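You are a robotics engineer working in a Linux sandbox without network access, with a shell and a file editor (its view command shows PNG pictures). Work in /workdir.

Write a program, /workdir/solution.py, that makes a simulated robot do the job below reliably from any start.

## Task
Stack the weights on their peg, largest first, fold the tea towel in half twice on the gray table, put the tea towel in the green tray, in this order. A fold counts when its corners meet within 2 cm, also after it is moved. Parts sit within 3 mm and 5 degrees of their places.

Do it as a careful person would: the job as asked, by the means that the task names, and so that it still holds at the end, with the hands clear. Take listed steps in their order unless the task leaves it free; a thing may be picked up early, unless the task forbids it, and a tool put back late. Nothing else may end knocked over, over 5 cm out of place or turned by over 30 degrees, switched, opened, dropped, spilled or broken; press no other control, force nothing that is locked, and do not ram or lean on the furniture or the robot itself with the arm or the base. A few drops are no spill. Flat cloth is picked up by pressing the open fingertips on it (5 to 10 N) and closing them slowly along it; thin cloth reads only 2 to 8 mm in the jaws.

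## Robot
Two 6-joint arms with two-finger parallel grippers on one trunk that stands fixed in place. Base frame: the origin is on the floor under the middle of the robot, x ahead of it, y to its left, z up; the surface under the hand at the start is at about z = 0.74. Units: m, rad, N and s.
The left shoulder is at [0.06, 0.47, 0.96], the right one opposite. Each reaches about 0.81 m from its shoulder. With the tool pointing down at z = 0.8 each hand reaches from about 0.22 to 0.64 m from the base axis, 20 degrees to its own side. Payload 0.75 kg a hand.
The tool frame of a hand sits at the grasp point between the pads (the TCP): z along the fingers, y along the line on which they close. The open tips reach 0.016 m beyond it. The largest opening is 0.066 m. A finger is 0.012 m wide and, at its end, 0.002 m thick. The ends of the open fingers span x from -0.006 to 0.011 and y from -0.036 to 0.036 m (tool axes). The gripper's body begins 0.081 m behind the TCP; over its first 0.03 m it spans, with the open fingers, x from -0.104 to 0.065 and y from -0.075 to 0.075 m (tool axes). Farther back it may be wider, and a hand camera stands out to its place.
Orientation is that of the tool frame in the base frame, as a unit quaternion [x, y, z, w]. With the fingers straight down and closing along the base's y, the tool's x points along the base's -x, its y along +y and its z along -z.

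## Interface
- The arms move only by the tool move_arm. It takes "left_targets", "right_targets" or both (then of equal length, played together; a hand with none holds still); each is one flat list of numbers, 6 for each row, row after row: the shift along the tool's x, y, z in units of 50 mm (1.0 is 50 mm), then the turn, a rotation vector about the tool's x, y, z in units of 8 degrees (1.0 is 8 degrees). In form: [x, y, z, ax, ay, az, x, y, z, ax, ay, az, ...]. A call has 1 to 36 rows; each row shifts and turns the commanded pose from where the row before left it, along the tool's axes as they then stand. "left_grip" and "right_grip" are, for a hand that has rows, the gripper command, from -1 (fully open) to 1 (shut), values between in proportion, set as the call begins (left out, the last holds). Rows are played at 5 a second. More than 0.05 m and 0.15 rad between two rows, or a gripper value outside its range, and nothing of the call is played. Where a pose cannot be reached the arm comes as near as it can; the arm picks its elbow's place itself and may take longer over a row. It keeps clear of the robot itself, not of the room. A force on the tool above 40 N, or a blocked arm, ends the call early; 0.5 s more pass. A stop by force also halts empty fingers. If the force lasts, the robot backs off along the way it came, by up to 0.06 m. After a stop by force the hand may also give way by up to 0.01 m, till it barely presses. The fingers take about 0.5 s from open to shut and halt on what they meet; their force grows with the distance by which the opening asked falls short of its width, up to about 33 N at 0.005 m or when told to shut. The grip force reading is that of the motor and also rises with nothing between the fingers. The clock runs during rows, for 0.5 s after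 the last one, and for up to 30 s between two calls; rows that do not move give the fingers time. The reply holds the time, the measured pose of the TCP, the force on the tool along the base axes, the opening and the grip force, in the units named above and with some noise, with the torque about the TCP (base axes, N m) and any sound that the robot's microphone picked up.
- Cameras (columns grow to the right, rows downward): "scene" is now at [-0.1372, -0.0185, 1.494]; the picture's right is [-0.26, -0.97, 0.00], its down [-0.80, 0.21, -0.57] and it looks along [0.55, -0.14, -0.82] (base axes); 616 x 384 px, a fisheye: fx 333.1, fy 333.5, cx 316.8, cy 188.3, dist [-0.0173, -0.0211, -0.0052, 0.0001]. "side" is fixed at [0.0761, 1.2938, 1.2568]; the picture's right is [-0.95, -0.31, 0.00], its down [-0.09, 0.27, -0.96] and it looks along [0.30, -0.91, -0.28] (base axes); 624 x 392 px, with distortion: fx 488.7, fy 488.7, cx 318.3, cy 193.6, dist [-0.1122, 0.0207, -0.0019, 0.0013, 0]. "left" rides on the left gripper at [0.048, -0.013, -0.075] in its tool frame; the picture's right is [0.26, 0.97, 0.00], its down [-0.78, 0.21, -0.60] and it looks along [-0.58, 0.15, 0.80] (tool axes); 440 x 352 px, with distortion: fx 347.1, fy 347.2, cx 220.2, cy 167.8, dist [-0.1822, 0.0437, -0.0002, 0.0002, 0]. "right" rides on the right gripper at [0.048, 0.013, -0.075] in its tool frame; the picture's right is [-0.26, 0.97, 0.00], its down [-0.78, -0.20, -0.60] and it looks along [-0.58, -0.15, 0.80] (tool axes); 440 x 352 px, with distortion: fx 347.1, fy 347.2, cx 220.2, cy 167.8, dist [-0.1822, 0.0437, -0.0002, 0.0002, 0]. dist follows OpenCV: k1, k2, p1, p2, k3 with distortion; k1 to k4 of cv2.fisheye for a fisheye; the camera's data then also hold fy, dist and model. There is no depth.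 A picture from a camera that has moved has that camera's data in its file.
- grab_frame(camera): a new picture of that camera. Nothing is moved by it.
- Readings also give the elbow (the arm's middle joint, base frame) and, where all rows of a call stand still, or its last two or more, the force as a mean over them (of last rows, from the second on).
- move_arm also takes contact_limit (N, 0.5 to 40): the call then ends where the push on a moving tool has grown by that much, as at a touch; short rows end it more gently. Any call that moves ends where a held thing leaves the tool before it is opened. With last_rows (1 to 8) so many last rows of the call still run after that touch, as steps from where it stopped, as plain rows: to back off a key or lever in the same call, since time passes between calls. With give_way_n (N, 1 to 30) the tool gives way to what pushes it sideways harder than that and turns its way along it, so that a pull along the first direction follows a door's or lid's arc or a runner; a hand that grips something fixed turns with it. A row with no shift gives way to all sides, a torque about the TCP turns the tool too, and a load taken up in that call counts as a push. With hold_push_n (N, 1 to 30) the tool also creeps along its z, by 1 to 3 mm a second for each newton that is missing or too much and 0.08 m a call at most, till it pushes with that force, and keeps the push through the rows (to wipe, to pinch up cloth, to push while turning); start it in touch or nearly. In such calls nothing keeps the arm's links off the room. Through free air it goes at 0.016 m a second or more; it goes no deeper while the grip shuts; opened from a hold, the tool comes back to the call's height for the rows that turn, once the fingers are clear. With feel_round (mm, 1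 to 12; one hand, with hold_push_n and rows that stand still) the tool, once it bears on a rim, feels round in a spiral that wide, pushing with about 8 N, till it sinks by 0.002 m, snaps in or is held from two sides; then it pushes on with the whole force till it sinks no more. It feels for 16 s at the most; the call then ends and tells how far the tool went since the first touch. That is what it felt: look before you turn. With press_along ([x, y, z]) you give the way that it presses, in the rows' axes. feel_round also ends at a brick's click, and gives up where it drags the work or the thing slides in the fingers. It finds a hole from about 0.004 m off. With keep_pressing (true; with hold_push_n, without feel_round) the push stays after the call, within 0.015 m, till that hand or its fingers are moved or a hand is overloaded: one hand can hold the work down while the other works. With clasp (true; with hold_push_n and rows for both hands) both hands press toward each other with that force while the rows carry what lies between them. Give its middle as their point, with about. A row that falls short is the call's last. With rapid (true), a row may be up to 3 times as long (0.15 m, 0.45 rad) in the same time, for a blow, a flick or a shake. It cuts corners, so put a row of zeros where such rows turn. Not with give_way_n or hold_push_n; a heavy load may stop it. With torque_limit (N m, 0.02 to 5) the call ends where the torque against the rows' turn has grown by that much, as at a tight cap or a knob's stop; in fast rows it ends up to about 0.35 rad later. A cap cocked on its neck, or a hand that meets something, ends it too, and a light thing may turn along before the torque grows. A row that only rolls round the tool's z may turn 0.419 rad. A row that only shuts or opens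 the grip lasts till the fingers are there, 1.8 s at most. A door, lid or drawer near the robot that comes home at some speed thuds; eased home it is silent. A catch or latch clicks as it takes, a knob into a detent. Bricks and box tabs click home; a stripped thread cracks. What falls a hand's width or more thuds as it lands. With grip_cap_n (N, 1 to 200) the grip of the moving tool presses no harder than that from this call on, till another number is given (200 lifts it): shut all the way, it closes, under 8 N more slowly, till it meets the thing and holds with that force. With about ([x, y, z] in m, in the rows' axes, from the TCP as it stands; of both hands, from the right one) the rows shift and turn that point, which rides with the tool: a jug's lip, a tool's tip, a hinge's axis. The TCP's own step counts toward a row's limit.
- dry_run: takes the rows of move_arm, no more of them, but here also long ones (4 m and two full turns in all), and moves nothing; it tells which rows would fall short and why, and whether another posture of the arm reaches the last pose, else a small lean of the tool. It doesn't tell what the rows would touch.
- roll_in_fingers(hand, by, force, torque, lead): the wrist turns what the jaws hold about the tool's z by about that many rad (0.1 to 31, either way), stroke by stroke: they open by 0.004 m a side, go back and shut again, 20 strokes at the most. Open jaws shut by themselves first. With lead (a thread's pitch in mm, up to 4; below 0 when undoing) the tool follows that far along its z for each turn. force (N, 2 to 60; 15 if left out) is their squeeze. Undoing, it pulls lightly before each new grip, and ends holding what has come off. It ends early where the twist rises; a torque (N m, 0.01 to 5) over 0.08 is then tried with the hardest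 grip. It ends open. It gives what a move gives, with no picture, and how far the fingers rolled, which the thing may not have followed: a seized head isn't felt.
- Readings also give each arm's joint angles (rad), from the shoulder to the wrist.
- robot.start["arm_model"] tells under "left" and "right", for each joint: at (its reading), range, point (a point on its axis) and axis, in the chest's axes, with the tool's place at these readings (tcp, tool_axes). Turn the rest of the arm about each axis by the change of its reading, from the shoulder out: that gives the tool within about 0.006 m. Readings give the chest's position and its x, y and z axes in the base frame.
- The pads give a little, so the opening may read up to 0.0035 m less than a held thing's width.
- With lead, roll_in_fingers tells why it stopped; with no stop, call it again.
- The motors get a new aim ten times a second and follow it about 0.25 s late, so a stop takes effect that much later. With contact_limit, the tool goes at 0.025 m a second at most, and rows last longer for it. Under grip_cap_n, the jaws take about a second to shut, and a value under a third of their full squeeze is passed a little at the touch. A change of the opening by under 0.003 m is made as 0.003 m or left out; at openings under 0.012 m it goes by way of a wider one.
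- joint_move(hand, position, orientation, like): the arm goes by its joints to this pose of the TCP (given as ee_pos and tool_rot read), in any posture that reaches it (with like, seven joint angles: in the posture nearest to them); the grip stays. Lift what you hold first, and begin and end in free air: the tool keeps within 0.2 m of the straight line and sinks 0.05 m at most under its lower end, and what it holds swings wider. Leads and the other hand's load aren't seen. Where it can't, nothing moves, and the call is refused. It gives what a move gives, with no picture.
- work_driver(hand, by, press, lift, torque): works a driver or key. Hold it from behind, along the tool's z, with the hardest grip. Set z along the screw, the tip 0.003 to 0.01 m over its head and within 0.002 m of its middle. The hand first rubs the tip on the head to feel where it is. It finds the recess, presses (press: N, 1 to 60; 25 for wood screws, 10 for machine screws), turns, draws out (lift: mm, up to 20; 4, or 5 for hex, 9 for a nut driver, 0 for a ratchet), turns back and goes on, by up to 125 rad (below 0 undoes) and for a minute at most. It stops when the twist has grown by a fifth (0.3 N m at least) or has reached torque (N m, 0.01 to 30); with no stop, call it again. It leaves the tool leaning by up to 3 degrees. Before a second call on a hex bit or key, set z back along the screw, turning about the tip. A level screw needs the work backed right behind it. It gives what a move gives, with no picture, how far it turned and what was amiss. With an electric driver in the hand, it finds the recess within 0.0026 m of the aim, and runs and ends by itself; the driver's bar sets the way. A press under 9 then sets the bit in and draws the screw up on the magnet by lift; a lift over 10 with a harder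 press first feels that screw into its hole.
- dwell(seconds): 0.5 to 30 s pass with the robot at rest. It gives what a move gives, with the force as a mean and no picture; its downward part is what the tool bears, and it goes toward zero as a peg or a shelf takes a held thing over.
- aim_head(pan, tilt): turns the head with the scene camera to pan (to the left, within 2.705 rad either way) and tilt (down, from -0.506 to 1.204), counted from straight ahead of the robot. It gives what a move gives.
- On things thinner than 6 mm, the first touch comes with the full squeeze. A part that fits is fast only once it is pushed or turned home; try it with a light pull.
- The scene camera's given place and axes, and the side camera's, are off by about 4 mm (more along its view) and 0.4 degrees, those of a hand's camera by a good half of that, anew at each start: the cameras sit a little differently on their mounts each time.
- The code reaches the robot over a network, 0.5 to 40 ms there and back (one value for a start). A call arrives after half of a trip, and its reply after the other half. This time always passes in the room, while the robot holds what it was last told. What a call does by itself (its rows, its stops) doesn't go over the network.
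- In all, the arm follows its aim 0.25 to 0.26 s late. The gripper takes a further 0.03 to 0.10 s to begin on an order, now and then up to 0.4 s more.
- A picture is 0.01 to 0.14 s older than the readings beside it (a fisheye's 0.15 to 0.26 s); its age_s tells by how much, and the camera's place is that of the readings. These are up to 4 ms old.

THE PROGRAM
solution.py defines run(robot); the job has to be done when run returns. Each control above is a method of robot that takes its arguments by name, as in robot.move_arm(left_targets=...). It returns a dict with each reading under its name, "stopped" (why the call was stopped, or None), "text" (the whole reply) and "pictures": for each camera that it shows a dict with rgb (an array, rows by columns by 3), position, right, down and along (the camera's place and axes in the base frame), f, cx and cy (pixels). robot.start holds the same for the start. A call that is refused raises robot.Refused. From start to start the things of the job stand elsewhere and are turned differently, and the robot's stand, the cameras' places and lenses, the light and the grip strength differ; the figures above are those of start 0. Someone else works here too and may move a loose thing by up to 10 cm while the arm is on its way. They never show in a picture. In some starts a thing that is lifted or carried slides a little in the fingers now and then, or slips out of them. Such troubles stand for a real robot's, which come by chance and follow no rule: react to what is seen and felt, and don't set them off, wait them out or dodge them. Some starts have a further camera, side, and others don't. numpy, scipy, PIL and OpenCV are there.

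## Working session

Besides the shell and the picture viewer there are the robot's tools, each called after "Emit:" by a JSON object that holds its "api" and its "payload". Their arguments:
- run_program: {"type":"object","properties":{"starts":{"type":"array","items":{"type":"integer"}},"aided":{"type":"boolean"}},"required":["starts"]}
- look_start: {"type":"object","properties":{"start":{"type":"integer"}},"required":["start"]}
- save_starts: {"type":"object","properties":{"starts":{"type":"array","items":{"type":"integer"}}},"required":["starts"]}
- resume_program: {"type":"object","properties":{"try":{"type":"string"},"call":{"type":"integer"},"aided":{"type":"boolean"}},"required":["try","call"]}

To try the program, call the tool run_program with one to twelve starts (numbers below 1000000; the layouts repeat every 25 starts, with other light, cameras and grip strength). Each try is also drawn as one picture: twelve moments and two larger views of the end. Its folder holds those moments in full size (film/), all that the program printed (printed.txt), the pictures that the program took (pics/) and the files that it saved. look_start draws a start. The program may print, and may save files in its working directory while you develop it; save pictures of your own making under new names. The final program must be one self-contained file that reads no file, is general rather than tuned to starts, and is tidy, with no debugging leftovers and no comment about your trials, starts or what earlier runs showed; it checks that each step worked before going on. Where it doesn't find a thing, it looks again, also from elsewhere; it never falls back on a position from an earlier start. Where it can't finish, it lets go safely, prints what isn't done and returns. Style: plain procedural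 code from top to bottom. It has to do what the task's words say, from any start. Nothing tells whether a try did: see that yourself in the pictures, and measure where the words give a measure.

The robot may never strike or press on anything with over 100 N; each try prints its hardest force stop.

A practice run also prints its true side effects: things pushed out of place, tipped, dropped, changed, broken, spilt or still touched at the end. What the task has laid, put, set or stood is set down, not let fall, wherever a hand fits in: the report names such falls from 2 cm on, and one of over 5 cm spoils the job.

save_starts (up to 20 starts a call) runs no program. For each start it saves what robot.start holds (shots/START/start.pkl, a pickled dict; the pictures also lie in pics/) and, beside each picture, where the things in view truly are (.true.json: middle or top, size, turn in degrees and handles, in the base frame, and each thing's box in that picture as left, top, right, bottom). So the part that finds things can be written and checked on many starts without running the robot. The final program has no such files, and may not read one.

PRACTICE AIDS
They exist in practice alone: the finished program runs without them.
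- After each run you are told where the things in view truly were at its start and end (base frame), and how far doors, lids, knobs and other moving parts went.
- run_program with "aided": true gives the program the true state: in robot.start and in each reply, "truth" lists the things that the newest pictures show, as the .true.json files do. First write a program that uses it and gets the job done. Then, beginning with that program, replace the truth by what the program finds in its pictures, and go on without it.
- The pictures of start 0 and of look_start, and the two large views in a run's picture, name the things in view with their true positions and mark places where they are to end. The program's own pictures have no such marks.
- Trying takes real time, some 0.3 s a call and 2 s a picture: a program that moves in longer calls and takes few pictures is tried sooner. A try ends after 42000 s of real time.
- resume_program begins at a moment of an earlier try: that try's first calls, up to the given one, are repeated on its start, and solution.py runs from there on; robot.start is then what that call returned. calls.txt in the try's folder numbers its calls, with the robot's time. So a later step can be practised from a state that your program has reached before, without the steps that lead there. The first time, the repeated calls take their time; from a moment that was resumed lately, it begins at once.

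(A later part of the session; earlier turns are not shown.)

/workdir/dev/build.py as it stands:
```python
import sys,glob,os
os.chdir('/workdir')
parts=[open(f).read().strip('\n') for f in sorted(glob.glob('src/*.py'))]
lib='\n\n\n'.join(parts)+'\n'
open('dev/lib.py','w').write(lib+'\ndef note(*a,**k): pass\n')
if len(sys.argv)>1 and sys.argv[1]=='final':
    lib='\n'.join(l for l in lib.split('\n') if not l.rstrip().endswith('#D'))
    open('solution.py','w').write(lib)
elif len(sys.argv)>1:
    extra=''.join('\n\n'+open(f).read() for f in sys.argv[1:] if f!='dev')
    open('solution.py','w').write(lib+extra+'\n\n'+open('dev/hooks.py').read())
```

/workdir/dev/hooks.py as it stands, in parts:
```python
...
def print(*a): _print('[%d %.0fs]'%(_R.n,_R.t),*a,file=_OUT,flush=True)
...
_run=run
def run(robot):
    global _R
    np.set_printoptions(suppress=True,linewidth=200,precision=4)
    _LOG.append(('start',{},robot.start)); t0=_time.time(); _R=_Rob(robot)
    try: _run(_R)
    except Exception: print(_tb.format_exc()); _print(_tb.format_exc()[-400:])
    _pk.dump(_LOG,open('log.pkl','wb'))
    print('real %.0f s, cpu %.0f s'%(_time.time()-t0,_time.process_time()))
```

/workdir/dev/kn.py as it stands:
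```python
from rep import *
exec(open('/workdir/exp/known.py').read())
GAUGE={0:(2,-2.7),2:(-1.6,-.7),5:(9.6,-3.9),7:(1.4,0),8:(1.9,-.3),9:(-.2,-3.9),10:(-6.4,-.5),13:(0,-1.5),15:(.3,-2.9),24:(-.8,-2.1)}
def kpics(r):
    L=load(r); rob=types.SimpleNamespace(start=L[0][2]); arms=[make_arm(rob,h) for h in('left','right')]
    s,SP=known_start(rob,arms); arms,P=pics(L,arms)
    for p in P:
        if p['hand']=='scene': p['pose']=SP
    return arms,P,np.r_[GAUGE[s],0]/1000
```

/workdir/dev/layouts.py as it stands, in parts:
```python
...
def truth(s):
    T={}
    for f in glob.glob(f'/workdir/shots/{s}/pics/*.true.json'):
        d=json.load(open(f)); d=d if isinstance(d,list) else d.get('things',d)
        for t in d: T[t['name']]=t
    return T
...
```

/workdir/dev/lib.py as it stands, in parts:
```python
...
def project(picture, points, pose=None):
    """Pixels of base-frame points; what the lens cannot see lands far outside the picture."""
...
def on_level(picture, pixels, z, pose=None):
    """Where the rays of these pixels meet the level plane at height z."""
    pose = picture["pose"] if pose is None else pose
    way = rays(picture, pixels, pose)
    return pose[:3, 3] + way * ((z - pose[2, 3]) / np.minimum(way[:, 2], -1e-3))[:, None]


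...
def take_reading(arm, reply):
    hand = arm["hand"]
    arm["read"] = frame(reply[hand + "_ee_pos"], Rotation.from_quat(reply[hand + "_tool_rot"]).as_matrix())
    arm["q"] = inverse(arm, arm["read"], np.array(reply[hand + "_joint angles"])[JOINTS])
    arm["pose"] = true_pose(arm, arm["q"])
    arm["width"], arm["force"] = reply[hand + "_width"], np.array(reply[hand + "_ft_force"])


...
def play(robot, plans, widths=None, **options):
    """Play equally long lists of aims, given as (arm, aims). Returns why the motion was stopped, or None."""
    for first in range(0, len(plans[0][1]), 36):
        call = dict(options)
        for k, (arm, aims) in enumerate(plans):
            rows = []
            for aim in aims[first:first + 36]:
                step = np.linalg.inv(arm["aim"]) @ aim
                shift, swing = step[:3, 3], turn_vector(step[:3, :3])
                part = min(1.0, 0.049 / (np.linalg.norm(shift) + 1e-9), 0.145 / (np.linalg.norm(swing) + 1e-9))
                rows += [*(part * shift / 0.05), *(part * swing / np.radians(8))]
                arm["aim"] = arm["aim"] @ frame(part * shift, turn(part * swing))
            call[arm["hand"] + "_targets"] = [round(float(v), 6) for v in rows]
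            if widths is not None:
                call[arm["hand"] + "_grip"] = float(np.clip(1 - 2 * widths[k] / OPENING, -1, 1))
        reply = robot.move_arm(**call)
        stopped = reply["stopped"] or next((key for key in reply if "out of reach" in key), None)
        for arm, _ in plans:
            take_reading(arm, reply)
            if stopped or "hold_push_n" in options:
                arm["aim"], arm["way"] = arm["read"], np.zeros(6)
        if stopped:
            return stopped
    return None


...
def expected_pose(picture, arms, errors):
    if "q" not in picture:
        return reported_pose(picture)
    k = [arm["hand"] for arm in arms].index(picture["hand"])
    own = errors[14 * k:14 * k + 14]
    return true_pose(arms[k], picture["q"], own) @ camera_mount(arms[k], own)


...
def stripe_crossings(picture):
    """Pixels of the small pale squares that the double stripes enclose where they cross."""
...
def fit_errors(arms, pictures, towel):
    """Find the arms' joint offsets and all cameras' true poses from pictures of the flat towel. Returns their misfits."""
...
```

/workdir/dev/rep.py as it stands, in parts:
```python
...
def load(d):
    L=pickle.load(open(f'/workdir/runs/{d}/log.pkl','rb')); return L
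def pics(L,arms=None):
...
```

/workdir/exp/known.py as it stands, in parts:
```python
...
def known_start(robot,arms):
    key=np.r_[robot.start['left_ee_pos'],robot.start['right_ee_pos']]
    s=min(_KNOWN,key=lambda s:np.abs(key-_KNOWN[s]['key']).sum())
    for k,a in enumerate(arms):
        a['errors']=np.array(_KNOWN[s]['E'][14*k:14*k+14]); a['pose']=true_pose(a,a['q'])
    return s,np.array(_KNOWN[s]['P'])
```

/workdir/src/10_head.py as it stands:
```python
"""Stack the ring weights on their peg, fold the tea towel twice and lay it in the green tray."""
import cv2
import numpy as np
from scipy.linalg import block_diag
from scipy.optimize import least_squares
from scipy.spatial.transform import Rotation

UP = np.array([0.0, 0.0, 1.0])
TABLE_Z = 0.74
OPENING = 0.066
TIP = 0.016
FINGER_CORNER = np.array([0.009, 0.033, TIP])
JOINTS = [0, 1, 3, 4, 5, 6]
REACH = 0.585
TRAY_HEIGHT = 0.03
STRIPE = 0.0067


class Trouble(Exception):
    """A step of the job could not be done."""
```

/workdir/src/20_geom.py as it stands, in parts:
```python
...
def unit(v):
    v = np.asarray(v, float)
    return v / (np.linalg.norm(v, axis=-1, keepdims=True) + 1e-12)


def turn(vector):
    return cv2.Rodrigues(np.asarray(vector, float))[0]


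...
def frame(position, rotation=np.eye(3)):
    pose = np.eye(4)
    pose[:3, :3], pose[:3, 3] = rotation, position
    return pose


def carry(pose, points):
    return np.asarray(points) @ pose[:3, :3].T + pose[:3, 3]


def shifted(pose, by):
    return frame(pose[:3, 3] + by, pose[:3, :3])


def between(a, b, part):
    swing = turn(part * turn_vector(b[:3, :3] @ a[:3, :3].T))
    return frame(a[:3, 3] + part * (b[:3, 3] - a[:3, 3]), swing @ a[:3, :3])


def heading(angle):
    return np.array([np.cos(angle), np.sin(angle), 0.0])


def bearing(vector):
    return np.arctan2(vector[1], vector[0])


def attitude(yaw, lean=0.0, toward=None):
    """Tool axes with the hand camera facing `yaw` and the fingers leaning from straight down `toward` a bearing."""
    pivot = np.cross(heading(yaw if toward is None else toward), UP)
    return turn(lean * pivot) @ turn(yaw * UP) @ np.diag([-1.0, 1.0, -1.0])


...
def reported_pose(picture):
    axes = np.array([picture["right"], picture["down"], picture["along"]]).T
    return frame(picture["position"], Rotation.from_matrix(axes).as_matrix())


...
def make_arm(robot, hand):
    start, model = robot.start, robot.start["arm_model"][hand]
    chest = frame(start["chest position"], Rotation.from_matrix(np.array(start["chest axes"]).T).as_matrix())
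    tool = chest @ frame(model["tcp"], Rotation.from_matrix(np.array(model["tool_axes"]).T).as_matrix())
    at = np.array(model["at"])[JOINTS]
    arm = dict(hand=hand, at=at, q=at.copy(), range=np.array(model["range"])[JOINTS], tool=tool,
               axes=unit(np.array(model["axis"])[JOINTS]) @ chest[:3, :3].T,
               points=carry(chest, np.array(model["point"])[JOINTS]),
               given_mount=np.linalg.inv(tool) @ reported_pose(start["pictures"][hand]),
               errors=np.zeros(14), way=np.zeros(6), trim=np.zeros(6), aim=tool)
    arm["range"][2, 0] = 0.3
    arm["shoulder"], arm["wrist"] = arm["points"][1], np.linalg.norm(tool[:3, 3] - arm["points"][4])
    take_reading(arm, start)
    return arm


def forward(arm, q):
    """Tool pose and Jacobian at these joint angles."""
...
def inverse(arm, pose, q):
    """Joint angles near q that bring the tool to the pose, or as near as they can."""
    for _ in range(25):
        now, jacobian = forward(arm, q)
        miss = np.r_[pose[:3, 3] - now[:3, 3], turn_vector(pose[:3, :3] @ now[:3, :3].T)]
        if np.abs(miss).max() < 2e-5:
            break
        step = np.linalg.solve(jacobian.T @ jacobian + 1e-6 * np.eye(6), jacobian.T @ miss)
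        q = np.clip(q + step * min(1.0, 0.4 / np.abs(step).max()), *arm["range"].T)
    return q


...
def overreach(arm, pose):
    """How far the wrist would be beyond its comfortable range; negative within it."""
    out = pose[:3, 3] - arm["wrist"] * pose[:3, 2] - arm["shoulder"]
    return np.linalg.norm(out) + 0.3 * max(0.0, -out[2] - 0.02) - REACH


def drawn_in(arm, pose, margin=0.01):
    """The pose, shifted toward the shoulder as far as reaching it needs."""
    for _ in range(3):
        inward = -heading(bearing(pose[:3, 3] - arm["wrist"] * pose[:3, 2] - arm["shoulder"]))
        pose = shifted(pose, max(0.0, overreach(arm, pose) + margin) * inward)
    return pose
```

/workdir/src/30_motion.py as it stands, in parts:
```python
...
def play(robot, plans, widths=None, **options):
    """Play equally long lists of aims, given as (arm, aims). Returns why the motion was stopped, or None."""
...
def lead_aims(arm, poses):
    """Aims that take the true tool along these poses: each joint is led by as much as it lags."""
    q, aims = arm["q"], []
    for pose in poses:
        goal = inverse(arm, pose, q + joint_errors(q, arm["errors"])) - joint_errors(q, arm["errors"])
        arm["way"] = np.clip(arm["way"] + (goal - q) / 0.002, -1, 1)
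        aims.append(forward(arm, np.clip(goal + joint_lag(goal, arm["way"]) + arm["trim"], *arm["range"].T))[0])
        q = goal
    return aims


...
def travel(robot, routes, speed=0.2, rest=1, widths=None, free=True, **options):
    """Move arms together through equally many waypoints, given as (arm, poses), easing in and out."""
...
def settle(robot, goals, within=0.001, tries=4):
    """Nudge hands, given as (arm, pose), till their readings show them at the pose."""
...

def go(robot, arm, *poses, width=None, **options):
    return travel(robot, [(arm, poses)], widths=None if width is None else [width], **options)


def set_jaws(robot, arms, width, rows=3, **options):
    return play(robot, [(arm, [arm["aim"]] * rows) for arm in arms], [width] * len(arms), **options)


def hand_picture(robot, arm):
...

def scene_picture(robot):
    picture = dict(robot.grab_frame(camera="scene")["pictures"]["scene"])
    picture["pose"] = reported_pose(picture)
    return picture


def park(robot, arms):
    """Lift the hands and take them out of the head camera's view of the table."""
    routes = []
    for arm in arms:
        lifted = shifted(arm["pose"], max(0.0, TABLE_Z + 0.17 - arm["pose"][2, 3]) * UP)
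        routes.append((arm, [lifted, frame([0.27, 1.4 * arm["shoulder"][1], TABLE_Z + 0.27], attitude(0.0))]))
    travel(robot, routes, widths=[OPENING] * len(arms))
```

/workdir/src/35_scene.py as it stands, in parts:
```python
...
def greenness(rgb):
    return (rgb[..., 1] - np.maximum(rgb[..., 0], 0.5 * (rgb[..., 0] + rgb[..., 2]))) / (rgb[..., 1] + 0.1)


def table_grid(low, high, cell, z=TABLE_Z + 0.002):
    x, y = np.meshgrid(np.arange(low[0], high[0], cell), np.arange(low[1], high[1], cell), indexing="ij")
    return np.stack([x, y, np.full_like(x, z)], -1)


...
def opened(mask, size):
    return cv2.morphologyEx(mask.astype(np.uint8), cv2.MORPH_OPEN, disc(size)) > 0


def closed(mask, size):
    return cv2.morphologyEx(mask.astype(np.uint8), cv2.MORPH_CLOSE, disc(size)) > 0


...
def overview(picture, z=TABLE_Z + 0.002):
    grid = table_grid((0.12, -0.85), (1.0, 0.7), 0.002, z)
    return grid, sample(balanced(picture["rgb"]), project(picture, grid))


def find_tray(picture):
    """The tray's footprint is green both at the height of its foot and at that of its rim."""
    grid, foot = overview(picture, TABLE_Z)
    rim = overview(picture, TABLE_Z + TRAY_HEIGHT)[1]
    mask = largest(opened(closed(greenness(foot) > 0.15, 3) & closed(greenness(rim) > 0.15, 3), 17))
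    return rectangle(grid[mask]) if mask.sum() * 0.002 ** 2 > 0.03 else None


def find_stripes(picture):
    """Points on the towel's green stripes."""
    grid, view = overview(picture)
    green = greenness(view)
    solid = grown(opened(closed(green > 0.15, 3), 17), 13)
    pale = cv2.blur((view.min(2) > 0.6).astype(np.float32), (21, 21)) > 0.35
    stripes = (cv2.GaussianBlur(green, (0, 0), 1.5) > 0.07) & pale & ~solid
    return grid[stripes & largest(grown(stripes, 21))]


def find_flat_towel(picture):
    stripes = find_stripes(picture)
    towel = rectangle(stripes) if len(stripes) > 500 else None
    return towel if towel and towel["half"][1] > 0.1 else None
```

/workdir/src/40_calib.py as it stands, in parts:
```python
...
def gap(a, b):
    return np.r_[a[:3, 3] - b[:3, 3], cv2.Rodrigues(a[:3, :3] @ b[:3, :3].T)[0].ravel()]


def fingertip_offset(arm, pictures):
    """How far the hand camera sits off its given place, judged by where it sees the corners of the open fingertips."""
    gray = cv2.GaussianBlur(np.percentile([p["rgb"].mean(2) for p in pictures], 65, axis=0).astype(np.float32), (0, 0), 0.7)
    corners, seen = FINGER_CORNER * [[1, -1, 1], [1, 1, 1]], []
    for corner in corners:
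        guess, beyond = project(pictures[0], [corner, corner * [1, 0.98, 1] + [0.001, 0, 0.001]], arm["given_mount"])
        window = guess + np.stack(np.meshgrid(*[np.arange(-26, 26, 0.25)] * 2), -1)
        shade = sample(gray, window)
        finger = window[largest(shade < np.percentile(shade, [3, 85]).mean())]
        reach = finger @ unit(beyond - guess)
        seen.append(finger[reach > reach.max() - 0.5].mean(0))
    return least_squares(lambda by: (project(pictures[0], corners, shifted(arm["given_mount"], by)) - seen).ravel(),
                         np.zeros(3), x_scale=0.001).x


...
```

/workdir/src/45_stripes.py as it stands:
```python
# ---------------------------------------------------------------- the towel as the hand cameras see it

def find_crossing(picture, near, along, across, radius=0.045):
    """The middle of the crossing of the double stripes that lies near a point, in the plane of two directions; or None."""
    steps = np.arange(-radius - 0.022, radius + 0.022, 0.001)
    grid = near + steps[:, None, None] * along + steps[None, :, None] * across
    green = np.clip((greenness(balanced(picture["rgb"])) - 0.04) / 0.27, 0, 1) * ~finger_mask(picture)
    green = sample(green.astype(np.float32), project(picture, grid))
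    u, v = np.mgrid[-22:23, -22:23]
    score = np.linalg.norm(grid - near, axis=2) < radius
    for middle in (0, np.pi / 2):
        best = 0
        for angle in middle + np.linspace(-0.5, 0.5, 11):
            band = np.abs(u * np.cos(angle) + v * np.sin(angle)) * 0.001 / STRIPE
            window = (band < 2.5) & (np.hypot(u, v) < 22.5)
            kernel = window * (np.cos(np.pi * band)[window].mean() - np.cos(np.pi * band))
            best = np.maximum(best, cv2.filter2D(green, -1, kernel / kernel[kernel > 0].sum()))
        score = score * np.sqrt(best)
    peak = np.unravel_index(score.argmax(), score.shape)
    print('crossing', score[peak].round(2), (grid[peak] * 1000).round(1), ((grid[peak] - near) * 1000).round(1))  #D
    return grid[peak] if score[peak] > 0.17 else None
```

```bash
cd /workdir; python3 - <<'E'
import re
def sub(f,a,b):
    s=open(f).read(); assert a in s,(f,a); open(f,'w').write(s.replace(a,b))
open('src/10_head.py','w').write('''"""Stack the ring weights on their peg, fold the tea towel twice and lay it in the green tray."""
import cv2
import numpy as np
from scipy.linalg import block_diag
from scipy.optimize import least_squares
from scipy.spatial.transform import Rotation

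AHEAD, LEFT, UP = np.eye(3)
TABLE_Z = 0.74

JOINTS = [0, 1, 3, 4, 5, 6]
REACH = 0.585
OPENING = 0.066
FINGERTIPS = np.array([0.003, 0.0, 0.016])
FINGER_CORNER = np.array([0.009, 0.033, 0.016])

TOWEL_LENGTH, TOWEL_WIDTH = 0.443, 0.316
STRIPE = 0.0067
STRIPE_INSET = 0.043
TRAY_HALF = np.array([0.135, 0.115])
TRAY_HEIGHT = 0.03


class Trouble(Exception):
    """A step of the job could not be done."""
''')
sub('src/20_geom.py','''def attitude(''','''def on_table(point, height=0.0):
    return np.array([point[0], point[1], TABLE_Z + height])


def pointing(along, closing):
    """Tool axes with the fingers along one direction, closing as nearly as can be along another."""
    along = unit(along)
    closing = unit(closing - along * (closing @ along))
    return np.c_[np.cross(closing, along), closing, along]


def attitude(''')
sub('src/20_geom.py','''        q = np.clip(q + step * min(1.0, 0.4 / np.abs(step).max()), *arm["range"].T)
''','''        q = q + step * min(1.0, 0.4 / np.abs(step).max())
        q[:5] = np.clip(q[:5], *arm["range"][:5].T)
''')
open('src/20_geom.py','a').write('''

def fingertips(arm):
    return carry(arm["pose"], FINGERTIPS)


def tips_at(point, axes):
    return frame(point - axes @ FINGERTIPS, axes)


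def leaned_out(arm, point, axes, pivot=None, margin=0.004):
    """The pose with the fingertips at a point, leaning outward about the pivot as far as reaching it needs."""
    outward = unit(np.cross(point - arm["shoulder"], UP))
    pivot = outward if pivot is None else pivot * np.sign(pivot @ outward)
    for lean in np.arange(0, 1.0, 0.02):
        pose = tips_at(point, turn(pivot * lean) @ axes)
        if overreach(arm, pose) < -margin:
            break
    return pose
''')
sub('src/30_motion.py','''*arm["range"].T))[0])
        q = goal''','''*(arm["range"] * 0.985).T))[0])
        q = goal''')
sub('src/30_motion.py','''*(arm["range"] * 0.985).T))[0])''','''*arm["range"].T))[0])''')
sub('src/20_geom.py','''    arm["range"][2, 0] = 0.3
''','''    arm["range"][2, 0] = 0.3
    arm["range"][5] *= 0.99
''')
sub('src/30_motion.py','''def go(robot, arm, *poses, width=None, **options):
    return travel(robot, [(arm, poses)], widths=None if width is None else [width], **options)
''','''def try_go(robot, arm, *poses, width=None, **options):
    return travel(robot, [(arm, poses)], widths=None if width is None else [width], **options)


def demand(stopped):
    if stopped:
        raise Trouble(stopped)


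def go(robot, arm, *poses, **options):
    demand(try_go(robot, arm, *poses, **options))
''')
sub('src/30_motion.py','''def scene_picture(robot):
    picture = dict(robot.grab_frame(camera="scene")["pictures"]["scene"])
    picture["pose"] = reported_pose(picture)
''','''def scene_picture(robot, head):
    picture = dict(robot.grab_frame(camera="scene")["pictures"]["scene"])
    picture["pose"] = reported_pose(picture) @ head
''')
s=open('src/35_scene.py').read()
a=s.index('def find_tray'); b=s.index('def find_stripes')
s=s[:a]+'''def find_tray(picture):
    """Middle and long axis of the tray, or None: its footprint is green at the heights of both its foot and its rim."""
    grid, foot = overview(picture, TABLE_Z)
    rim = overview(picture, TABLE_Z + TRAY_HEIGHT)[1]
    green = opened(closed(greenness(foot) > 0.15, 3) & closed(greenness(rim) > 0.15, 3), 7)
    pale = [(view.min(2) > 0.35) & (greenness(view) < 0.15) for view in (foot, rim)]
    evidence = green.astype(np.float32) - (pale[0] | pale[1])
    offsets = table_grid((-0.18, -0.18), (0.181, 0.181), 0.002, 0.0)
    best, tray = 0.1, None
    for angle in np.radians(np.arange(-180, 0, 2)):
        axis = heading(angle)
        box = (np.abs(offsets @ axis) < TRAY_HALF[0]) & (np.abs(offsets @ np.cross(UP, axis)) < TRAY_HALF[1])
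        score = cv2.filter2D(evidence, -1, box / box.sum(), borderType=cv2.BORDER_CONSTANT)
        if score.max() > best:
            best, tray = score.max(), dict(middle=grid[score > score.max() - 0.003].mean(0), axis=axis)
    print('tray', round(best, 2), tray and (tray['middle'].round(4), np.degrees(bearing(tray['axis'])).round()))  #D
    return tray


def tray_points(tray):
    steps = table_grid(-TRAY_HALF, TRAY_HALF + 0.001, 0.005).reshape(-1, 3)
    return tray["middle"] + steps[:, :2] @ [tray["axis"], np.cross(UP, tray["axis"])]


def find_table_edge(picture):
    """How far ahead the pale table top begins, straight in front of the robot."""
    grid, view = overview(picture, TABLE_Z)
    row = np.median(view[:, np.abs(grid[0, :, 1]) < 0.12], axis=1)
    pale = (row.min(1) > 0.4) & (np.ptp(row, axis=1) < 0.25 * row.max(1))
    return grid[np.argmax(np.convolve(pale, np.ones(12), "valid") == 12), 0, 0]


'''+s[b:]
open('src/35_scene.py','w').write(s)
sub('src/45_stripes.py','''            window = (band < 2.5) & (np.hypot(u, v) < 22.5)
            kernel = window * (np.cos(np.pi * band)[window].mean() - np.cos(np.pi * band))
''','''            stripes, window = np.exp(-2 * (band - 1) ** 2) + np.exp(-2 * (band + 1) ** 2), np.hypot(u, v) < 22.5
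            kernel = window * (stripes - stripes[window].mean())
''')
sub('src/45_stripes.py','# ---------------------------------------------------------------- the towel as the hand cameras see it\n\n','')
import os; os.rename('src/45_stripes.py','src/36_stripes.py')
open('src/60_towel.py','w').write('''# ---------------------------------------------------------------- holding cloth

def holds_cloth(arm):
    return 0.0008 < arm["width"] < 0.012


def press_down(robot, arms, push):
    """Lower the fingertips till each hand pushes with about that force."""
    stiffness = np.array([43, 265, 227, 78, 37, 10.0])
    for attempt in range(5):
        plans = []
        for arm in arms:
            lack = push - (arm["force"][2] if attempt else 2.0)
            if abs(lack) > 2.5:
                aim = inverse(arm, arm["aim"], arm["q"])
                step = forward(arm, arm["q"])[1][:3].T @ (-min(lack, 12) * UP) / stiffness
                plans.append((arm, [forward(arm, aim + part * step)[0] for part in (0.35, 0.7, 1.0)]))
        if not plans:
            break
        demand(play(robot, plans))


def feel_down(robot, arm):
    """Lower the hand in small steps till it touches something."""
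    limit = max(arm["force"][2], 2.0) + 6.0
    for _ in range(8):
        demand(play(robot, [(arm, [shifted(arm["aim"], -depth * UP) for depth in (0.002, 0.004)])]))
        if arm["force"][2] > limit:
            break


def close_slowly(robot, arms, widths):
    aims = [(arm, [arm["aim"]]) for arm in arms]
    for width in widths:
        if play(robot, aims, [width] * len(arms), grip_cap_n=30):
            play(robot, aims, [width] * len(arms))


def rolled(out, roll, lean=0.0):
    """Tool axes that close along `out`, with the hand tipped over that way by `roll` and the fingers leaning ahead."""
    return turn(roll * np.cross(UP, out)) @ attitude(bearing(np.cross(UP, out)), lean)


# ---------------------------------------------------------------- folding the towel

def flat_towel_crossings(picture):
    """The crossings of the stripes as [left, right] of [near, far], or None."""
    towel = find_flat_towel(picture)
    if towel is None:
        return None
    along = towel["axes"][0] * np.sign(towel["axes"][0][1])
    across = np.cross(along, UP)
    found = [find_crossing(picture, towel["middle"] + side * (TOWEL_LENGTH / 2 - STRIPE_INSET) * along
                           + far * (TOWEL_WIDTH / 2 - STRIPE_INSET) * across, along, across)
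             for side in (1, -1) for far in (-1, 1)]
    return None if any(place is None for place in found) else np.reshape(found, (2, 2, 3))


def pinch_middle_line(robot, arms, head):
    """Pinch the flat towel at both ends of its long middle line. Returns the picture taken beforehand."""
    for push, opening in ((13, 0.041), (14, 0.044), (16, 0.046), (18, 0.048)):
        park(robot, arms)
        picture = scene_picture(robot, head)
        crossings = flat_towel_crossings(picture)
        if crossings is None:
            continue
        along = unit(crossings[0].mean(0) - crossings[1].mean(0))
        across = np.cross(along, UP)
        grasps = [(arm, leaned_out(arm, on_table(ends.mean(0) + 0.002 * across + side * outward * along),
                                   attitude(bearing(-side * along), lean), across, 0.02))
                  for arm, ends, side, outward, lean in zip(arms, crossings, (1, -1), (0.007, 0.011), (0.2, 0.5))]
        report(robot, arms, 'flat', [carry(pose, FINGERTIPS) for _, pose in grasps])  #D
        demand(travel(robot, [(arm, [shifted(pose, 0.17 * UP), shifted(pose, 0.06 * UP)]) for arm, pose in grasps],
                      widths=[opening] * 2))
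        check = scene_picture(robot, head)
        if all(find_crossing(check, place, along, across, 0.005) is None for place in crossings[:, 0]):
            continue
        demand(travel(robot, [(arm, [shifted(pose, 0.006 * UP)]) for arm, pose in grasps], speed=0.08))
        press_down(robot, arms, push)
        close_slowly(robot, arms, [*np.linspace(opening, 0.014, 4)[1:], 0.0])
        report(robot, arms, 'pinch')  #D
        if all(holds_cloth(arm) for arm in arms):
            return picture
        set_jaws(robot, arms, opening)
    raise Trouble("could not pinch the flat towel")


def fold_lengthwise(robot, arms, corner):
    """Lift the towel by its middle line and lay it down doubled, with its open right corners at the given place."""
    left, right = (fingertips(arm) for arm in arms)
    square = turn(np.cross(unit(left - right), LEFT)[2] * UP)
    starts = [corner - 0.04 * AHEAD + (0.032 + span) * LEFT for span in (np.linalg.norm(left - right), 0.0)]
    holds = [(arm, on_table(fingertips(arm)), start, square @ arm["pose"][:3, :3]) for arm, start in zip(arms, starts)]
    demand(travel(robot, [(arm, [leaned_out(arm, here + lift, axes, AHEAD) for lift in ([0, 0, 0.12], [-0.02, 0, 0.2])])
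                          for arm, here, _, axes in holds], speed=0.1))
    demand(travel(robot, [(arm, [leaned_out(arm, start + [0.01, 0, 0.2], axes)]) for arm, _, start, axes in holds],
                  speed=0.12, rest=2))
    slope = [[0.015, 0, 0.16], [0.045, 0, 0.135], [0.16, 0, 0.027], [0.178, 0, 0.013]]
    demand(travel(robot, [(arm, [leaned_out(arm, start + step, axes, AHEAD) for step in slope])
                          for arm, _, start, axes in holds], speed=0.1))
    report(robot, arms, 'fold1')  #D


def take_right_end(robot, arms, corner):
    """Stand the strip's right end on edge; the left hand holds it up while the right slides down to clamp both layers."""
    left, right = arms
    hinge = unit(corner - on_table(fingertips(left)))
    _, inward, _ = (turn(hinge * 1.5) @ np.eye(3)).T
    upward = turn(hinge * 1.5) @ AHEAD
    normal = np.cross(inward, upward)
    foot = corner + 0.006 * UP
    lying, standing = right["pose"], frame(foot, pointing(0.81 * inward - 0.58 * upward, -normal))
    go(robot, right, *[tips_at(foot + turn(hinge * 1.5 * part) @ [0.142, 0.032, 0], between(lying, standing, part)[:3, :3])
                       for part in (0.25, 0.5, 0.75, 1.0)], speed=0.1)
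    set_jaws(robot, [left], OPENING, rows=1)
    clamp = tips_at(foot + 0.06 * inward + 0.13 * upward, pointing(-0.64 * inward - 0.76 * upward, normal))
    back = -clamp[:3, 2]
    go(robot, left, shifted(left["pose"], 0.12 * UP), shifted(clamp, 0.07 * back + 0.03 * UP), shifted(clamp, 0.05 * back), speed=0.15)
    go(robot, left, clamp, speed=0.08)
    close_slowly(robot, [left], [0.02, 0.0])
    if not holds_cloth(left):
        raise Trouble("the left hand missed the towel's crease")
    set_jaws(robot, [right], OPENING, rows=1)
    report(robot, arms, 'r-open')  #D
    axes = pointing(np.cos(END_LEAN) * inward + np.sin(END_LEAN) * upward, -normal)
    go(robot, right, tips_at(foot + END_DEPTH * inward + END_HOLD * upward + 0.008 * normal, axes), speed=0.07)
    report(robot, arms, 'r-in')  #D
    close_slowly(robot, [right], [0.02, 0.0])
    report(robot, arms, 'r-shut')  #D
    if not holds_cloth(right):
        raise Trouble("the right hand missed the towel's end")
    set_jaws(robot, [left], OPENING, rows=1)
    go(robot, left, shifted(left["pose"], 0.05 * back + 0.03 * UP), frame([0.35, 0.24, TABLE_Z + 0.19], attitude(-np.pi / 2)))


def fold_across(robot, arms, head, target):
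    """Draw the strip by its right end till the left corners lie at the target, then lay that end onto them."""
    right, out = arms[1], -LEFT

    def hold(point, roll):
        return leaned_out(right, point, rolled(out, roll, END_LEAN))

    def crossing_near(point, height, radius):
        place = find_crossing(scene_picture(robot, head), on_table(point, height), out, np.cross(UP, out), radius)
        if place is None:
            place = find_crossing(hand_picture(robot, arms[0]), on_table(point, height), out, np.cross(UP, out), radius)
        return place

    top = on_table(target + END_HOLD * AHEAD + 0.28 * out, 0.24)
    go(robot, right, hold(on_table(fingertips(right) + 0.04 * LEFT + 0.05 * AHEAD, 0.14), 0.9), hold(top, 0.2), speed=0.1)
    for _ in range(4):
        lower = crossing_near(target + 0.04 * AHEAD + 0.02 * out, 0.003, 0.07)
        if lower is None:
            raise Trouble("the left end of the towel is not to be seen")
        lack = (target + 0.034 * out - lower) @ out
        report(robot, arms, 'up')  #D
        if lack < 0.006:
            break
        top = top + lack * out
        go(robot, right, hold(top, 0.2), speed=0.1)
    out = unit(on_table(top) - on_table(lower + (END_HOLD - STRIPE_INSET) * AHEAD))
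    across = np.cross(UP, out)
    place = on_table(lower + (END_HOLD - 0.038) * across + (END_DEPTH - 0.03) * out)
    go(robot, right, *[hold(place + way * out + height * UP, 0.0) for way, height in ((0.2, 0.205), (0.13, 0.15), (0.07, 0.09))], speed=0.1)
    report(robot, arms, 'half')  #D
    moved = crossing_near(lower, 0.003, 0.02)
    if moved is not None:
        place, lower = place + moved - lower, moved
    go(robot, right, hold(place + 0.015 * out + 0.035 * UP, 0.0), hold(place + 0.016 * UP, 0.0), speed=0.07)
    feel_down(robot, right)
    place = fingertips(right) + 0.006 * UP
    for _ in range(4):
        go(robot, right, hold(place, 0.0), speed=0.04, free=False)
        settle(robot, [(right, hold(place, 0.0))], within=0.0015)
        report(robot, arms, 'down', [fingertips(right), place])  #D
        upper = crossing_near(lower, 0.007, 0.035)
        miss = np.zeros(3) if upper is None else on_table(lower - 0.002 * out) - on_table(upper)
        if np.linalg.norm(miss) < 0.003:
            break
        place = place + miss
    set_jaws(robot, [right], OPENING, rows=1)
    go(robot, right, shifted(right["pose"], 0.06 * UP), hold(on_table(place + 0.1 * out + 0.03 * across, 0.15), 0.0), speed=0.1)
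    report(robot, arms, 'fold2')  #D
    upper = crossing_near(lower, 0.007, 0.035)
    if upper is None or np.linalg.norm((upper - lower)[:2]) > 0.02:
        raise Trouble("the towel's corners do not meet")
    return on_table(lower + 0.036 * across + 0.176 * out), out


def fold_towel(robot, arms, head, stand):
    """Fold the towel twice, clear of the tray and the stack. Returns the middle of the last crease and its outward direction."""
    picture = pinch_middle_line(robot, arms, head)
    tray, edge = find_tray(picture), find_table_edge(picture)
    rim = tray_points(tray) if tray else np.zeros((0, 3))
    for near in np.arange(0.31, 0.255, -0.01):
        bound = rim[rim[:, 0] < near + 0.18, 1].max(initial=-1.0)
        if bound < -0.34 or near < edge + 0.025:
            break
    end = max(-0.21, bound + 0.01, -0.17 - (near - 0.26))
    if stand[0] < near + 0.26:
        end = min(end, stand[1] - 0.07 - TOWEL_LENGTH)
    corner = on_table([near, end])
    wrist = near + END_HOLD - arms[1]["wrist"] * np.sin(END_LEAN) - arms[1]["shoulder"][0]
    limit = arms[1]["shoulder"][1] + np.sqrt((REACH - 0.008) ** 2 - wrist ** 2) + END_DEPTH
    print('plan', edge, near, bound, end, limit)  #D
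    fold_lengthwise(robot, arms, corner)
    take_right_end(robot, arms, corner)
    return fold_across(robot, arms, head, on_table([near, np.clip(bound + 0.36, limit - 0.03, limit)]))


# ---------------------------------------------------------------- into the tray

def take_crease(robot, arm, crease, out, roll):
    """Slide the lower finger under the crease of the folded towel and close the jaws on all layers."""
    axes = rolled(out, roll)
    side = np.array([0, -np.sign(axes[2, 1]) / 2, 0])

    def lower_tip_at(depth, height, width=OPENING):
        return frame(on_table(crease - depth * out, height) - axes @ (FINGERTIPS + width * side), axes)

    go(robot, arm, lower_tip_at(-0.014, 0.1), width=OPENING)
    go(robot, arm, lower_tip_at(-0.014, 0.012), speed=0.1)
    feel_down(robot, arm)
    height = carry(arm["pose"], FINGERTIPS + OPENING * side)[2] - TABLE_Z + 0.003
    go(robot, arm, lower_tip_at(-0.014, height), speed=0.05, free=False)
    settle(robot, [(arm, lower_tip_at(-0.014, height))])
    report(robot, [arm], 't-ready', [crease, height * UP])  #D
    for _ in range(3):
        if not try_go(robot, arm, lower_tip_at(0.03, height), speed=0.025, free=False, contact_limit=12):
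            break
        height += 0.002
        go(robot, arm, shifted(arm["pose"], 0.004 * UP), speed=0.05, free=False)
    report(robot, [arm], 't-in')  #D
    for width, depth, lift in ((0.04, 0.032, 0.012), (0.018, 0.035, 0.022), (0.0, 0.037, 0.03)):
        for _ in range(2):
            if not try_go(robot, arm, lower_tip_at(depth, height + lift, width), width=width, speed=0.05, rest=0, free=False, grip_cap_n=30):
                break
    set_jaws(robot, [arm], 0.0, rows=1)
    report(robot, [arm], 't-shut')  #D
    return holds_cloth(arm)


def trailing(path, way):
    """The direction that a towel, drawn along this path like a trailer, has at each of its points."""
    ways = []
    for start, end in zip(path, path[1:]):
        for _ in range(20):
            way = unit(0.14 * way + (end - start) / 20)
        ways.append(way)
    return ways


def path_into(tray, here, way):
    """Waypoints and directions by which the towel is drawn over the tray's short side and ends up along the tray."""
    middle, axis = tray["middle"], tray["axis"]
    across, choices = np.cross(UP, axis), []
    for before in (0.135, 0.1, 0.07):
        for swing in np.arange(-0.06, 0.061, 0.01):
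            path = [here, middle - before * axis + swing * across, middle + 0.02 * axis + 0.6 * swing * across, middle + 0.1 * axis]
            ways = trailing(path, way)
            path[-1] = path[-1] + 0.1 * (ways[-1] @ across) * across
            cost = abs(ways[-1] @ across) + abs(swing) - 0.5 * before + max(0.0, 0.35 - unit(path[1] - here) @ way)
            choices.append((cost, path[1:], ways))
    return min(choices, key=lambda choice: choice[0])[1:]


def put_in_tray(robot, arms, head, crease, out):
    right = arms[1]
    park(robot, [right])
    tray = find_tray(scene_picture(robot, head))
    if tray is None:
        raise Trouble("the green tray is not to be seen")
    rim = tray_points(tray) - crease
    room = (rim @ out)[np.abs(rim @ np.cross(UP, out)) < 0.05].min(initial=1.0)
    print('room', room)  #D
    if not take_crease(robot, right, crease, out, np.interp(room, [0.09, 0.17], [0.65, 1.0])):
        raise Trouble("could not grasp the folded towel")

    def hold(point, height, way, roll):
        return leaned_out(right, on_table(point, height), rolled(way, roll), way)

    here = on_table(fingertips(right))
    (gate, inside, end), ways = path_into(tray, here, out)
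    go(robot, right, hold(here + 0.03 * unit(gate - here), 0.06, out, 0.7), speed=0.08)
    find_tray(scene_picture(robot, head))  #D
    go(robot, right, hold(gate, 0.065, ways[0], 0.7), speed=0.08)
    report(robot, [right], 't-gate', [gate, inside, end, *ways])  #D
    find_tray(scene_picture(robot, head))  #D
    go(robot, right, hold(inside, 0.07, ways[1], 0.7), speed=0.08)
    report(robot, [right], 't-over')  #D
    way = ways[2]
    go(robot, right, hold(end + 0.01 * way, 0.06, way, 0.6), hold(end, 0.03, way, 0.3), hold(end, 0.017, way, 0.2), speed=0.08)
    report(robot, [right], 't-down')  #D
    set_jaws(robot, [right], 0.03, rows=1)
    go(robot, right, hold(end + 0.005 * way, 0.035, way, 0.2), hold(end + 0.01 * way, 0.1, way, 0.2), speed=0.08)
    go(robot, right, drawn_in(right, frame(on_table(tray['middle'], 0.3), attitude(bearing(tray['middle'] - right['shoulder']), -0.4))), width=OPENING)  #D
    find_tray(hand_picture(robot, right))  #D
    park(robot, arms)
    report(robot, [right], 'tray')  #D
''')
sub('src/10_head.py','TRAY_HALF','END_HOLD, END_DEPTH, END_LEAN = 0.07, 0.023, -0.3\nTRAY_HALF')
open('dev/hooks.py','a').write('''
def mm(v): return str(np.round(np.asarray(v)*1000).astype(int).tolist()).replace(' ','')
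def report(robot,arms,tag,extra=None):
    if 'tea towel' not in robot.truth: print('**',tag,[round(a['width']*1000,1) for a in arms],'' if extra is None else mm(extra)); return
    robot.grab_frame(camera='right'); robot.grab_frame(camera='scene')
    T=robot.truth['tea towel']; C=np.array(T['own_corners'])
    print('**',tag,'pairs',mm([C[0]-C[3],C[1]-C[2]]),'e',mm((C[0]+C[3]-C[1]-C[2])/2),'spread',mm(np.linalg.norm(C[:,None]-C,axis=2).max()),'at',mm((C[0]+C[3])[:2]/2),T['top_z'],T['lies_open'],[round(a['width']*1000,1) for a in arms],'' if extra is None else mm(extra))
''')
open('exp/cloth15.py','w').write('''def run(robot):
    arms=[make_arm(robot,h) for h in('left','right')]
    s,SP=known_start(robot,arms); robot.aim_head(pan=0.0,tilt=0.88); park(robot,arms)
    head=np.linalg.inv(scene_picture(robot,np.eye(4))['pose'])@SP
    try:
        crease,out=fold_towel(robot,arms,head,np.array(robot.truth['peg stand']['middle']))
        put_in_tray(robot,arms,head,crease,out)
    except Trouble as e: print('Trouble',e); report(robot,arms,'trouble')
''')
E
grep -n "TIP\b" src/*.py; python3 dev/build.py exp/known.py exp/cloth15.py; cat > /tmp/a.py <<'E'
import sys,re,time; sys.path.insert(0,'/workdir/dev')
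from kn import *
lib.print=lambda *a:None
X7=pickle.load(open('/workdir/dev/cross007.pkl','rb'))
for s in GAUGE:
    arms,P,G=kpics(f'007_start{s}'); p=P[0]; t0=time.time(); tr=find_tray(p); t=time.time()-t0; T=p['T']['linen tray']
    X=flat_towel_crossings(p)
    print(s,round(t,1),((tr['middle']-T['top']-G)*1000)[:2].round(),np.degrees(bearing(tr['axis'])).round(),T['yaw'],'edge',find_table_edge(p).round(3),((X.reshape(4,3)[[0,2,3,1]]-X7[s])[:,:2]*1000).round().tolist())
print(p['T']['peg stand'])
E
python3 /tmp/a.py
```

```text
0 2.4 [4. 4.] -102.0 -101.0 edge 0.238 [[2.0, 3.0], [2.0, 3.0], [1.0, 3.0], [3.0, 4.0]]
2 2.3 [-3. -3.] -100.0 -99.0 edge 0.276 [[-2.0, -1.0], [-4.0, -2.0], [-2.0, -3.0], [-2.0, -3.0]]
5 2.2 [ 1. -6.] -84.0 -84.0 edge 0.29 [[-2.0, -2.0], [-2.0, -2.0], [-2.0, -3.0], [-2.0, -2.0]]
7 2.2 [1. 8.] -110.0 -109.0 edge 0.232 [[0.0, 2.0], [-3.0, 1.0], [-0.0, 3.0], [1.0, 3.0]]
8 2.3 [ 0. -5.] -68.0 -68.0 edge 0.236 [[3.0, -2.0], [2.0, -2.0], [-0.0, -3.0], [3.0, -2.0]]
9 2.3 [15.  4.] -66.0 -66.0 edge 0.236 [[3.0, 2.0], [3.0, 2.0], [3.0, 3.0], [3.0, 4.0]]
10 2.0 [ 4. -2.] -102.0 -102.0 edge 0.224 [[-0.0, 2.0], [-1.0, -1.0], [2.0, -1.0], [2.0, 2.0]]
13 2.2 [ 1. -3.] -66.0 -67.0 edge 0.22 [[0.0, 1.0], [-0.0, -2.0], [1.0, -2.0], [1.0, 1.0]]
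15 2.0 [3. 5.] -102.0 -102.0 edge 0.22 [[2.0, 2.0], [2.0, 2.0], [3.0, 2.0], [4.0, 3.0]]
24 2.4 [-0.  5.] -90.0 -90.0 edge 0.232 [[-1.0, 0.0], [-2.0, 1.0], [-2.0, 2.0], [-2.0, 0.0]]
{'name': 'peg stand', 'centre': [0.591, 0.307, 0.795], 'size': [0.08, 0.08, 0.092], 'yaw': 87.0, 'tilt': 0, 'foot_top_z': [0.749, 0.841]}
```

```bash
cd /workdir; ls src runs | tail -4; ls src; cat > /tmp/a.py <<'E'
import sys,re,time; sys.path.insert(0,'/workdir/dev')
from kn import *
lib.print=lambda *a:None
for s in (0,9,2):
    arms,P=pics(load(f'007_start{s}')); P=P[:23]; towel=find_flat_towel(P[0])
    mis=fit_errors(arms,P,towel); X=flat_towel_crossings(P[0]).reshape(4,3)
    D=[];D2=[]
    for p in P[1:]:
        for px in stripe_crossings(p):
            w=on_level(p,px,.742)[0]; k=np.argmin(np.linalg.norm(X-w,axis=1)); D.append(X[k]-w)
            D2.append(X[k]-on_level(p,px,.742,expected_pose(p,arms,np.r_[arms[0]['errors'],arms[1]['errors']]))[0])
    print(s,mis[:3],np.median(D,0)*1000,np.median(D2,0)*1000)
E
python3 /tmp/a.py
```

```text
35_scene.py
36_stripes.py
40_calib.py
60_towel.py
10_head.py
20_geom.py
30_motion.py
35_scene.py
36_stripes.py
40_calib.py
60_towel.py
0 [0.8783 0.2205 0.1314] [2.8291 3.125  0.    ] [2.3222 2.9612 0.    ]
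9 [0.9162 0.1099 0.1008] [3.6274 3.0172 0.    ] [3.3072 3.2221 0.    ]
2 [0.7837 0.0899 0.1111] [-1.7157 -2.5409  0.    ] [-1.9262 -2.6221  0.    ]
```

```bash
cd /workdir; cat >> src/40_calib.py <<'E'


def head_error(picture, seen, places):
    """The correction of the head camera's pose that brings the points it has seen to their known places."""
    pixels, given = project(picture, seen), reported_pose(picture)

    def misses(error):
        shown = project(picture, places, given @ frame(error[:3], turn(error[3:])))
        return np.r_[(shown - pixels).ravel() / 0.3, error[:3] / 0.005, error[3:] / 0.008]

    error = least_squares(misses, np.zeros(6), x_scale=0.01).x
    return frame(error[:3], turn(error[3:]))
E
python3 - <<'E'
import pickle
X=pickle.load(open('/workdir/dev/cross007.pkl','rb'))
open('/workdir/exp/known.py','a').write('\n_X7=%r\n'%X+'''def known_head(robot,s,SP):
    p=scene_picture(robot,np.eye(4)); p['pose']=SP
    return head_error(p,flat_towel_crossings(p).reshape(4,3),np.array(_X7[s])[[0,3,1,2]]+[0,0,.0007])
''')
s=open('/workdir/exp/cloth15.py').read().replace("head=np.linalg.inv(scene_picture(robot,np.eye(4))['pose'])@SP","head=known_head(robot,s,SP)")
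open('/workdir/exp/cloth15.py','w').write(s)
s=open('/workdir/src/60_towel.py').read().replace("    _, inward, _ = (turn(hinge * 1.5) @ np.eye(3)).T\n    upward = turn(hinge * 1.5) @ AHEAD\n","    upward, inward, _ = turn(hinge * 1.5).T\n")
open('/workdir/src/60_towel.py','w').write(s)
E
python3 dev/build.py exp/known.py exp/cloth15.py
cat > dev/fake.py <<'E'
# kinematic stand-in for the robot: perfect tracking, table contact; checks joint margins
from kn import *
class Fake:
    Refused=Exception
    def __init__(s,start):
        s.start=start; s.A={h:make_arm(s,h) for h in('left','right')}; s.W={'left':.066,'right':.066}; s.t=0; s.n=0; s.thick=.002; s.truth={t['name']:t for t in start.get('truth',[])}
    def reply(s):
        r={'stopped':None}
        for h,a in s.A.items():
            p=forward(a,a['q'])[0]
            r.update({h+'_ee_pos':p[:3,3],h+'_tool_rot':Rotation.from_matrix(p[:3,:3]).as_quat(),h+'_joint angles':np.insert(a['q'],2,0),h+'_width':max(s.W[h],s.thick),h+'_ft_force':[0,0,13*(p[2,3]<.762)]})
        return r
    def move_arm(s,**k):
        s.n+=1
        for h,a in s.A.items():
            if h+'_targets' not in k: continue
            rows=np.reshape(k[h+'_targets'],(-1,6)); worst=0; sing=9
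            for r in rows:
                a['aim']=a['aim']@frame(r[:3]*.05,turn(r[3:]*np.radians(8))); q0=a['q']; a['q']=inverse(a,a['aim'],a['q'])
                worst=max(worst,np.abs(gap(forward(a,a['q'])[0],a['aim'])).max()); sing=min(sing,abs(a['q'][4]))
            if worst>.002 or sing<.2 or abs(a['q'][5])>3: print('  !!',s.n,h,round(worst,3),round(sing,2),a['q'].round(2))
            if h+'_grip' in k: s.W[h]=.033*(1-k[h+'_grip'])
        s.t+=len(rows)/5+.5
        return s.reply()
    def grab_frame(s,camera):
        p=dict(s.start['pictures'][camera])
        if camera in s.A:
            a=s.A[camera]; m=forward(a,a['q'])[0]@a['given_mount']; p.update(position=m[:3,3],right=m[:3,0],down=m[:3,1],along=m[:3,2])
        elif hasattr(s,'scene'): p=dict(s.scene)
        return {'pictures':{camera:p}}
E
cat > /tmp/a.py <<'E'
import sys; sys.path.insert(0,'/workdir/dev')
from fake import *
mm=lambda v:np.round(np.asarray(v)*1000).astype(int).tolist()
lib.joint_lag=lambda q,w:np.zeros(6)
for s in (7,15,2):
    arms,P,G=kpics(f'007_start{s}'); R=Fake(load(f'007_start{s}')[0][2]); R.scene=P[0]; head=np.linalg.inv(reported_pose(P[0]))@P[0]['pose']
    arms=[make_arm(R,h) for h in('left','right')]; tray=find_tray(P[0]); lib.find_tray=lambda p:tray
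    lib.find_crossing=lambda p,near,*a:near-(LEFT*.014 if a[2:]==(.07,) else 0)
    lib.report=lambda r,A,tag,extra=None:(s==7 or tag=='t-gate') and print(tag,r.n,round(r.t),[(mm(fingertips(a)),a['pose'][:3,2].round(1).tolist(),a['pose'][:3,0].round(1).tolist()) for a in A],'' if extra is None else mm(extra))
    c,o=fold_towel(R,arms,head,np.array(P[0]['T']['peg stand']['centre'])); put_in_tray(R,arms,head,c,o)
E
python3 /tmp/a.py | cut -c1-250
```

```text
tray 0.89 (array([ 0.4965, -0.3   ,  0.74  ]), np.float64(-110.0))
flat 1 4 [([267, 658, 994], [-0.0, -0.0, -1.0], [-1.0, 0.0, 0.0]), ([267, -658, 994], [0.0, -0.0, -1.0], [-1.0, -0.0, -0.0])] [[472, 288, 740], [468, -87, 740]]
pinch 8 14 [([464, 292, 735], [-0.0, -0.2, -1.0], [0.0, 1.0, -0.2]), ([459, -94, 729], [-0.0, 0.5, -0.9], [-0.0, -0.9, -0.5])] 
plan 0.2320000000000001 0.25999999999999995 -0.13380917971144995 -0.12380917971144996 0.02732030821553797
fold1 11 24 [([398, 294, 753], [-0.0, -0.2, -1.0], [-0.0, 1.0, -0.2]), ([398, -92, 753], [-0.0, 0.5, -0.9], [-0.0, -0.9, -0.5])] 
r-open 18 35 [([298, -33, 850], [-0.3, -0.8, -0.5], [0.1, 0.5, -0.8]), ([292, -55, 870], [0.1, 0.6, -0.8], [-0.3, -0.8, -0.6])] 
r-in 19 37 [([298, -33, 850], [-0.3, -0.8, -0.5], [0.1, 0.5, -0.8]), ([285, -86, 805], [0.2, 0.8, -0.6], [-0.2, -0.5, -0.8])] 
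r-shut 21 39 [([298, -33, 850], [-0.3, -0.8, -0.5], [0.1, 0.5, -0.8]), ([285, -86, 805], [0.2, 0.8, -0.6], [-0.2, -0.5, -0.8])] 
up 24 48 [([350, 243, 914], [0.0, -0.0, -1.0], [-0.0, 1.0, -0.0]), ([330, -253, 980], [-0.3, 0.2, -0.9], [-1.0, -0.1, 0.3])] 
half 25 51 [([350, 243, 914], [0.0, -0.0, -1.0], [-0.0, 1.0, -0.0]), ([333, -69, 830], [-0.3, -0.0, -1.0], [-1.0, -0.0, 0.3])] 
down 30 58 [([350, 243, 914], [0.0, -0.0, -1.0], [-0.0, 1.0, -0.0]), ([332, 1, 750], [-0.3, -0.0, -1.0], [-1.0, -0.0, 0.3])] [[332, 1, 750], [332, 1, 750]]
fold2 32 61 [([350, 243, 914], [0.0, -0.0, -1.0], [-0.0, 1.0, -0.0]), ([363, -99, 890], [-0.3, -0.0, -1.0], [-1.0, -0.0, 0.3])] 
room 0.07904806112211425
t-ready 42 77 [([338, -170, 751], [-0.0, 0.6, -0.8], [-1.0, -0.0, -0.0])] [[338, -182, 740], [0, 0, -9]]
t-in 43 80 [([337, -126, 751], [-0.0, 0.6, -0.8], [-1.0, -0.0, -0.0])] 
t-shut 47 83 [([338, -145, 761], [-0.0, 0.6, -0.8], [-1.0, -0.0, 0.0])] 
t-gate 49 89 [([587, -227, 805], [-0.2, 0.9, -0.4], [-0.3, -0.5, -0.8])] [[587, -227, 740], [524, -331, 740], [477, -399, 740], [853, -522, 0], [245, -969, 0], [-186, -982, 0]]
t-over 50 92 [([524, -331, 810], [-0.2, 0.6, -0.8], [-1.0, -0.2, -0.0])] 
t-down 51 95 [([477, -399, 757], [0.0, 0.2, -1.0], [-1.0, 0.2, -0.0])] 
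tray 55 104 [([267, -658, 994], [0.0, -0.0, -1.0], [-1.0, -0.0, -0.0])] 
tray 0.89 (array([ 0.4406, -0.4024,  0.74  ]), np.float64(-102.0))
plan 0.22000000000000008 0.25999999999999995 -0.24644022945689345 -0.16999999999999996 0.026897285168124098
room 0.06400480382861175
t-gate 49 87 [([508, -279, 805], [-0.4, 0.5, -0.8], [-0.8, -0.6, -0.0])] [[508, -279, 740], [460, -427, 740], [422, -501, 740], [638, -770, 0], [53, -999, 0], [-187, -982, 0]]
tray 0.89 (array([ 0.639, -0.429,  0.74 ]), np.float64(-100.0))
plan 0.27600000000000013 0.31 -1.0 -0.21 -0.011947002501107716
room 1.0
t-gate 50 90 [([577, -330, 805], [-0.3, 0.9, -0.4], [-0.3, -0.5, -0.8])] [[715, -341, 740], [671, -455, 740], [633, -529, 740], [881, -473, 0], [336, -942, 0], [-64, -998, 0]]
```

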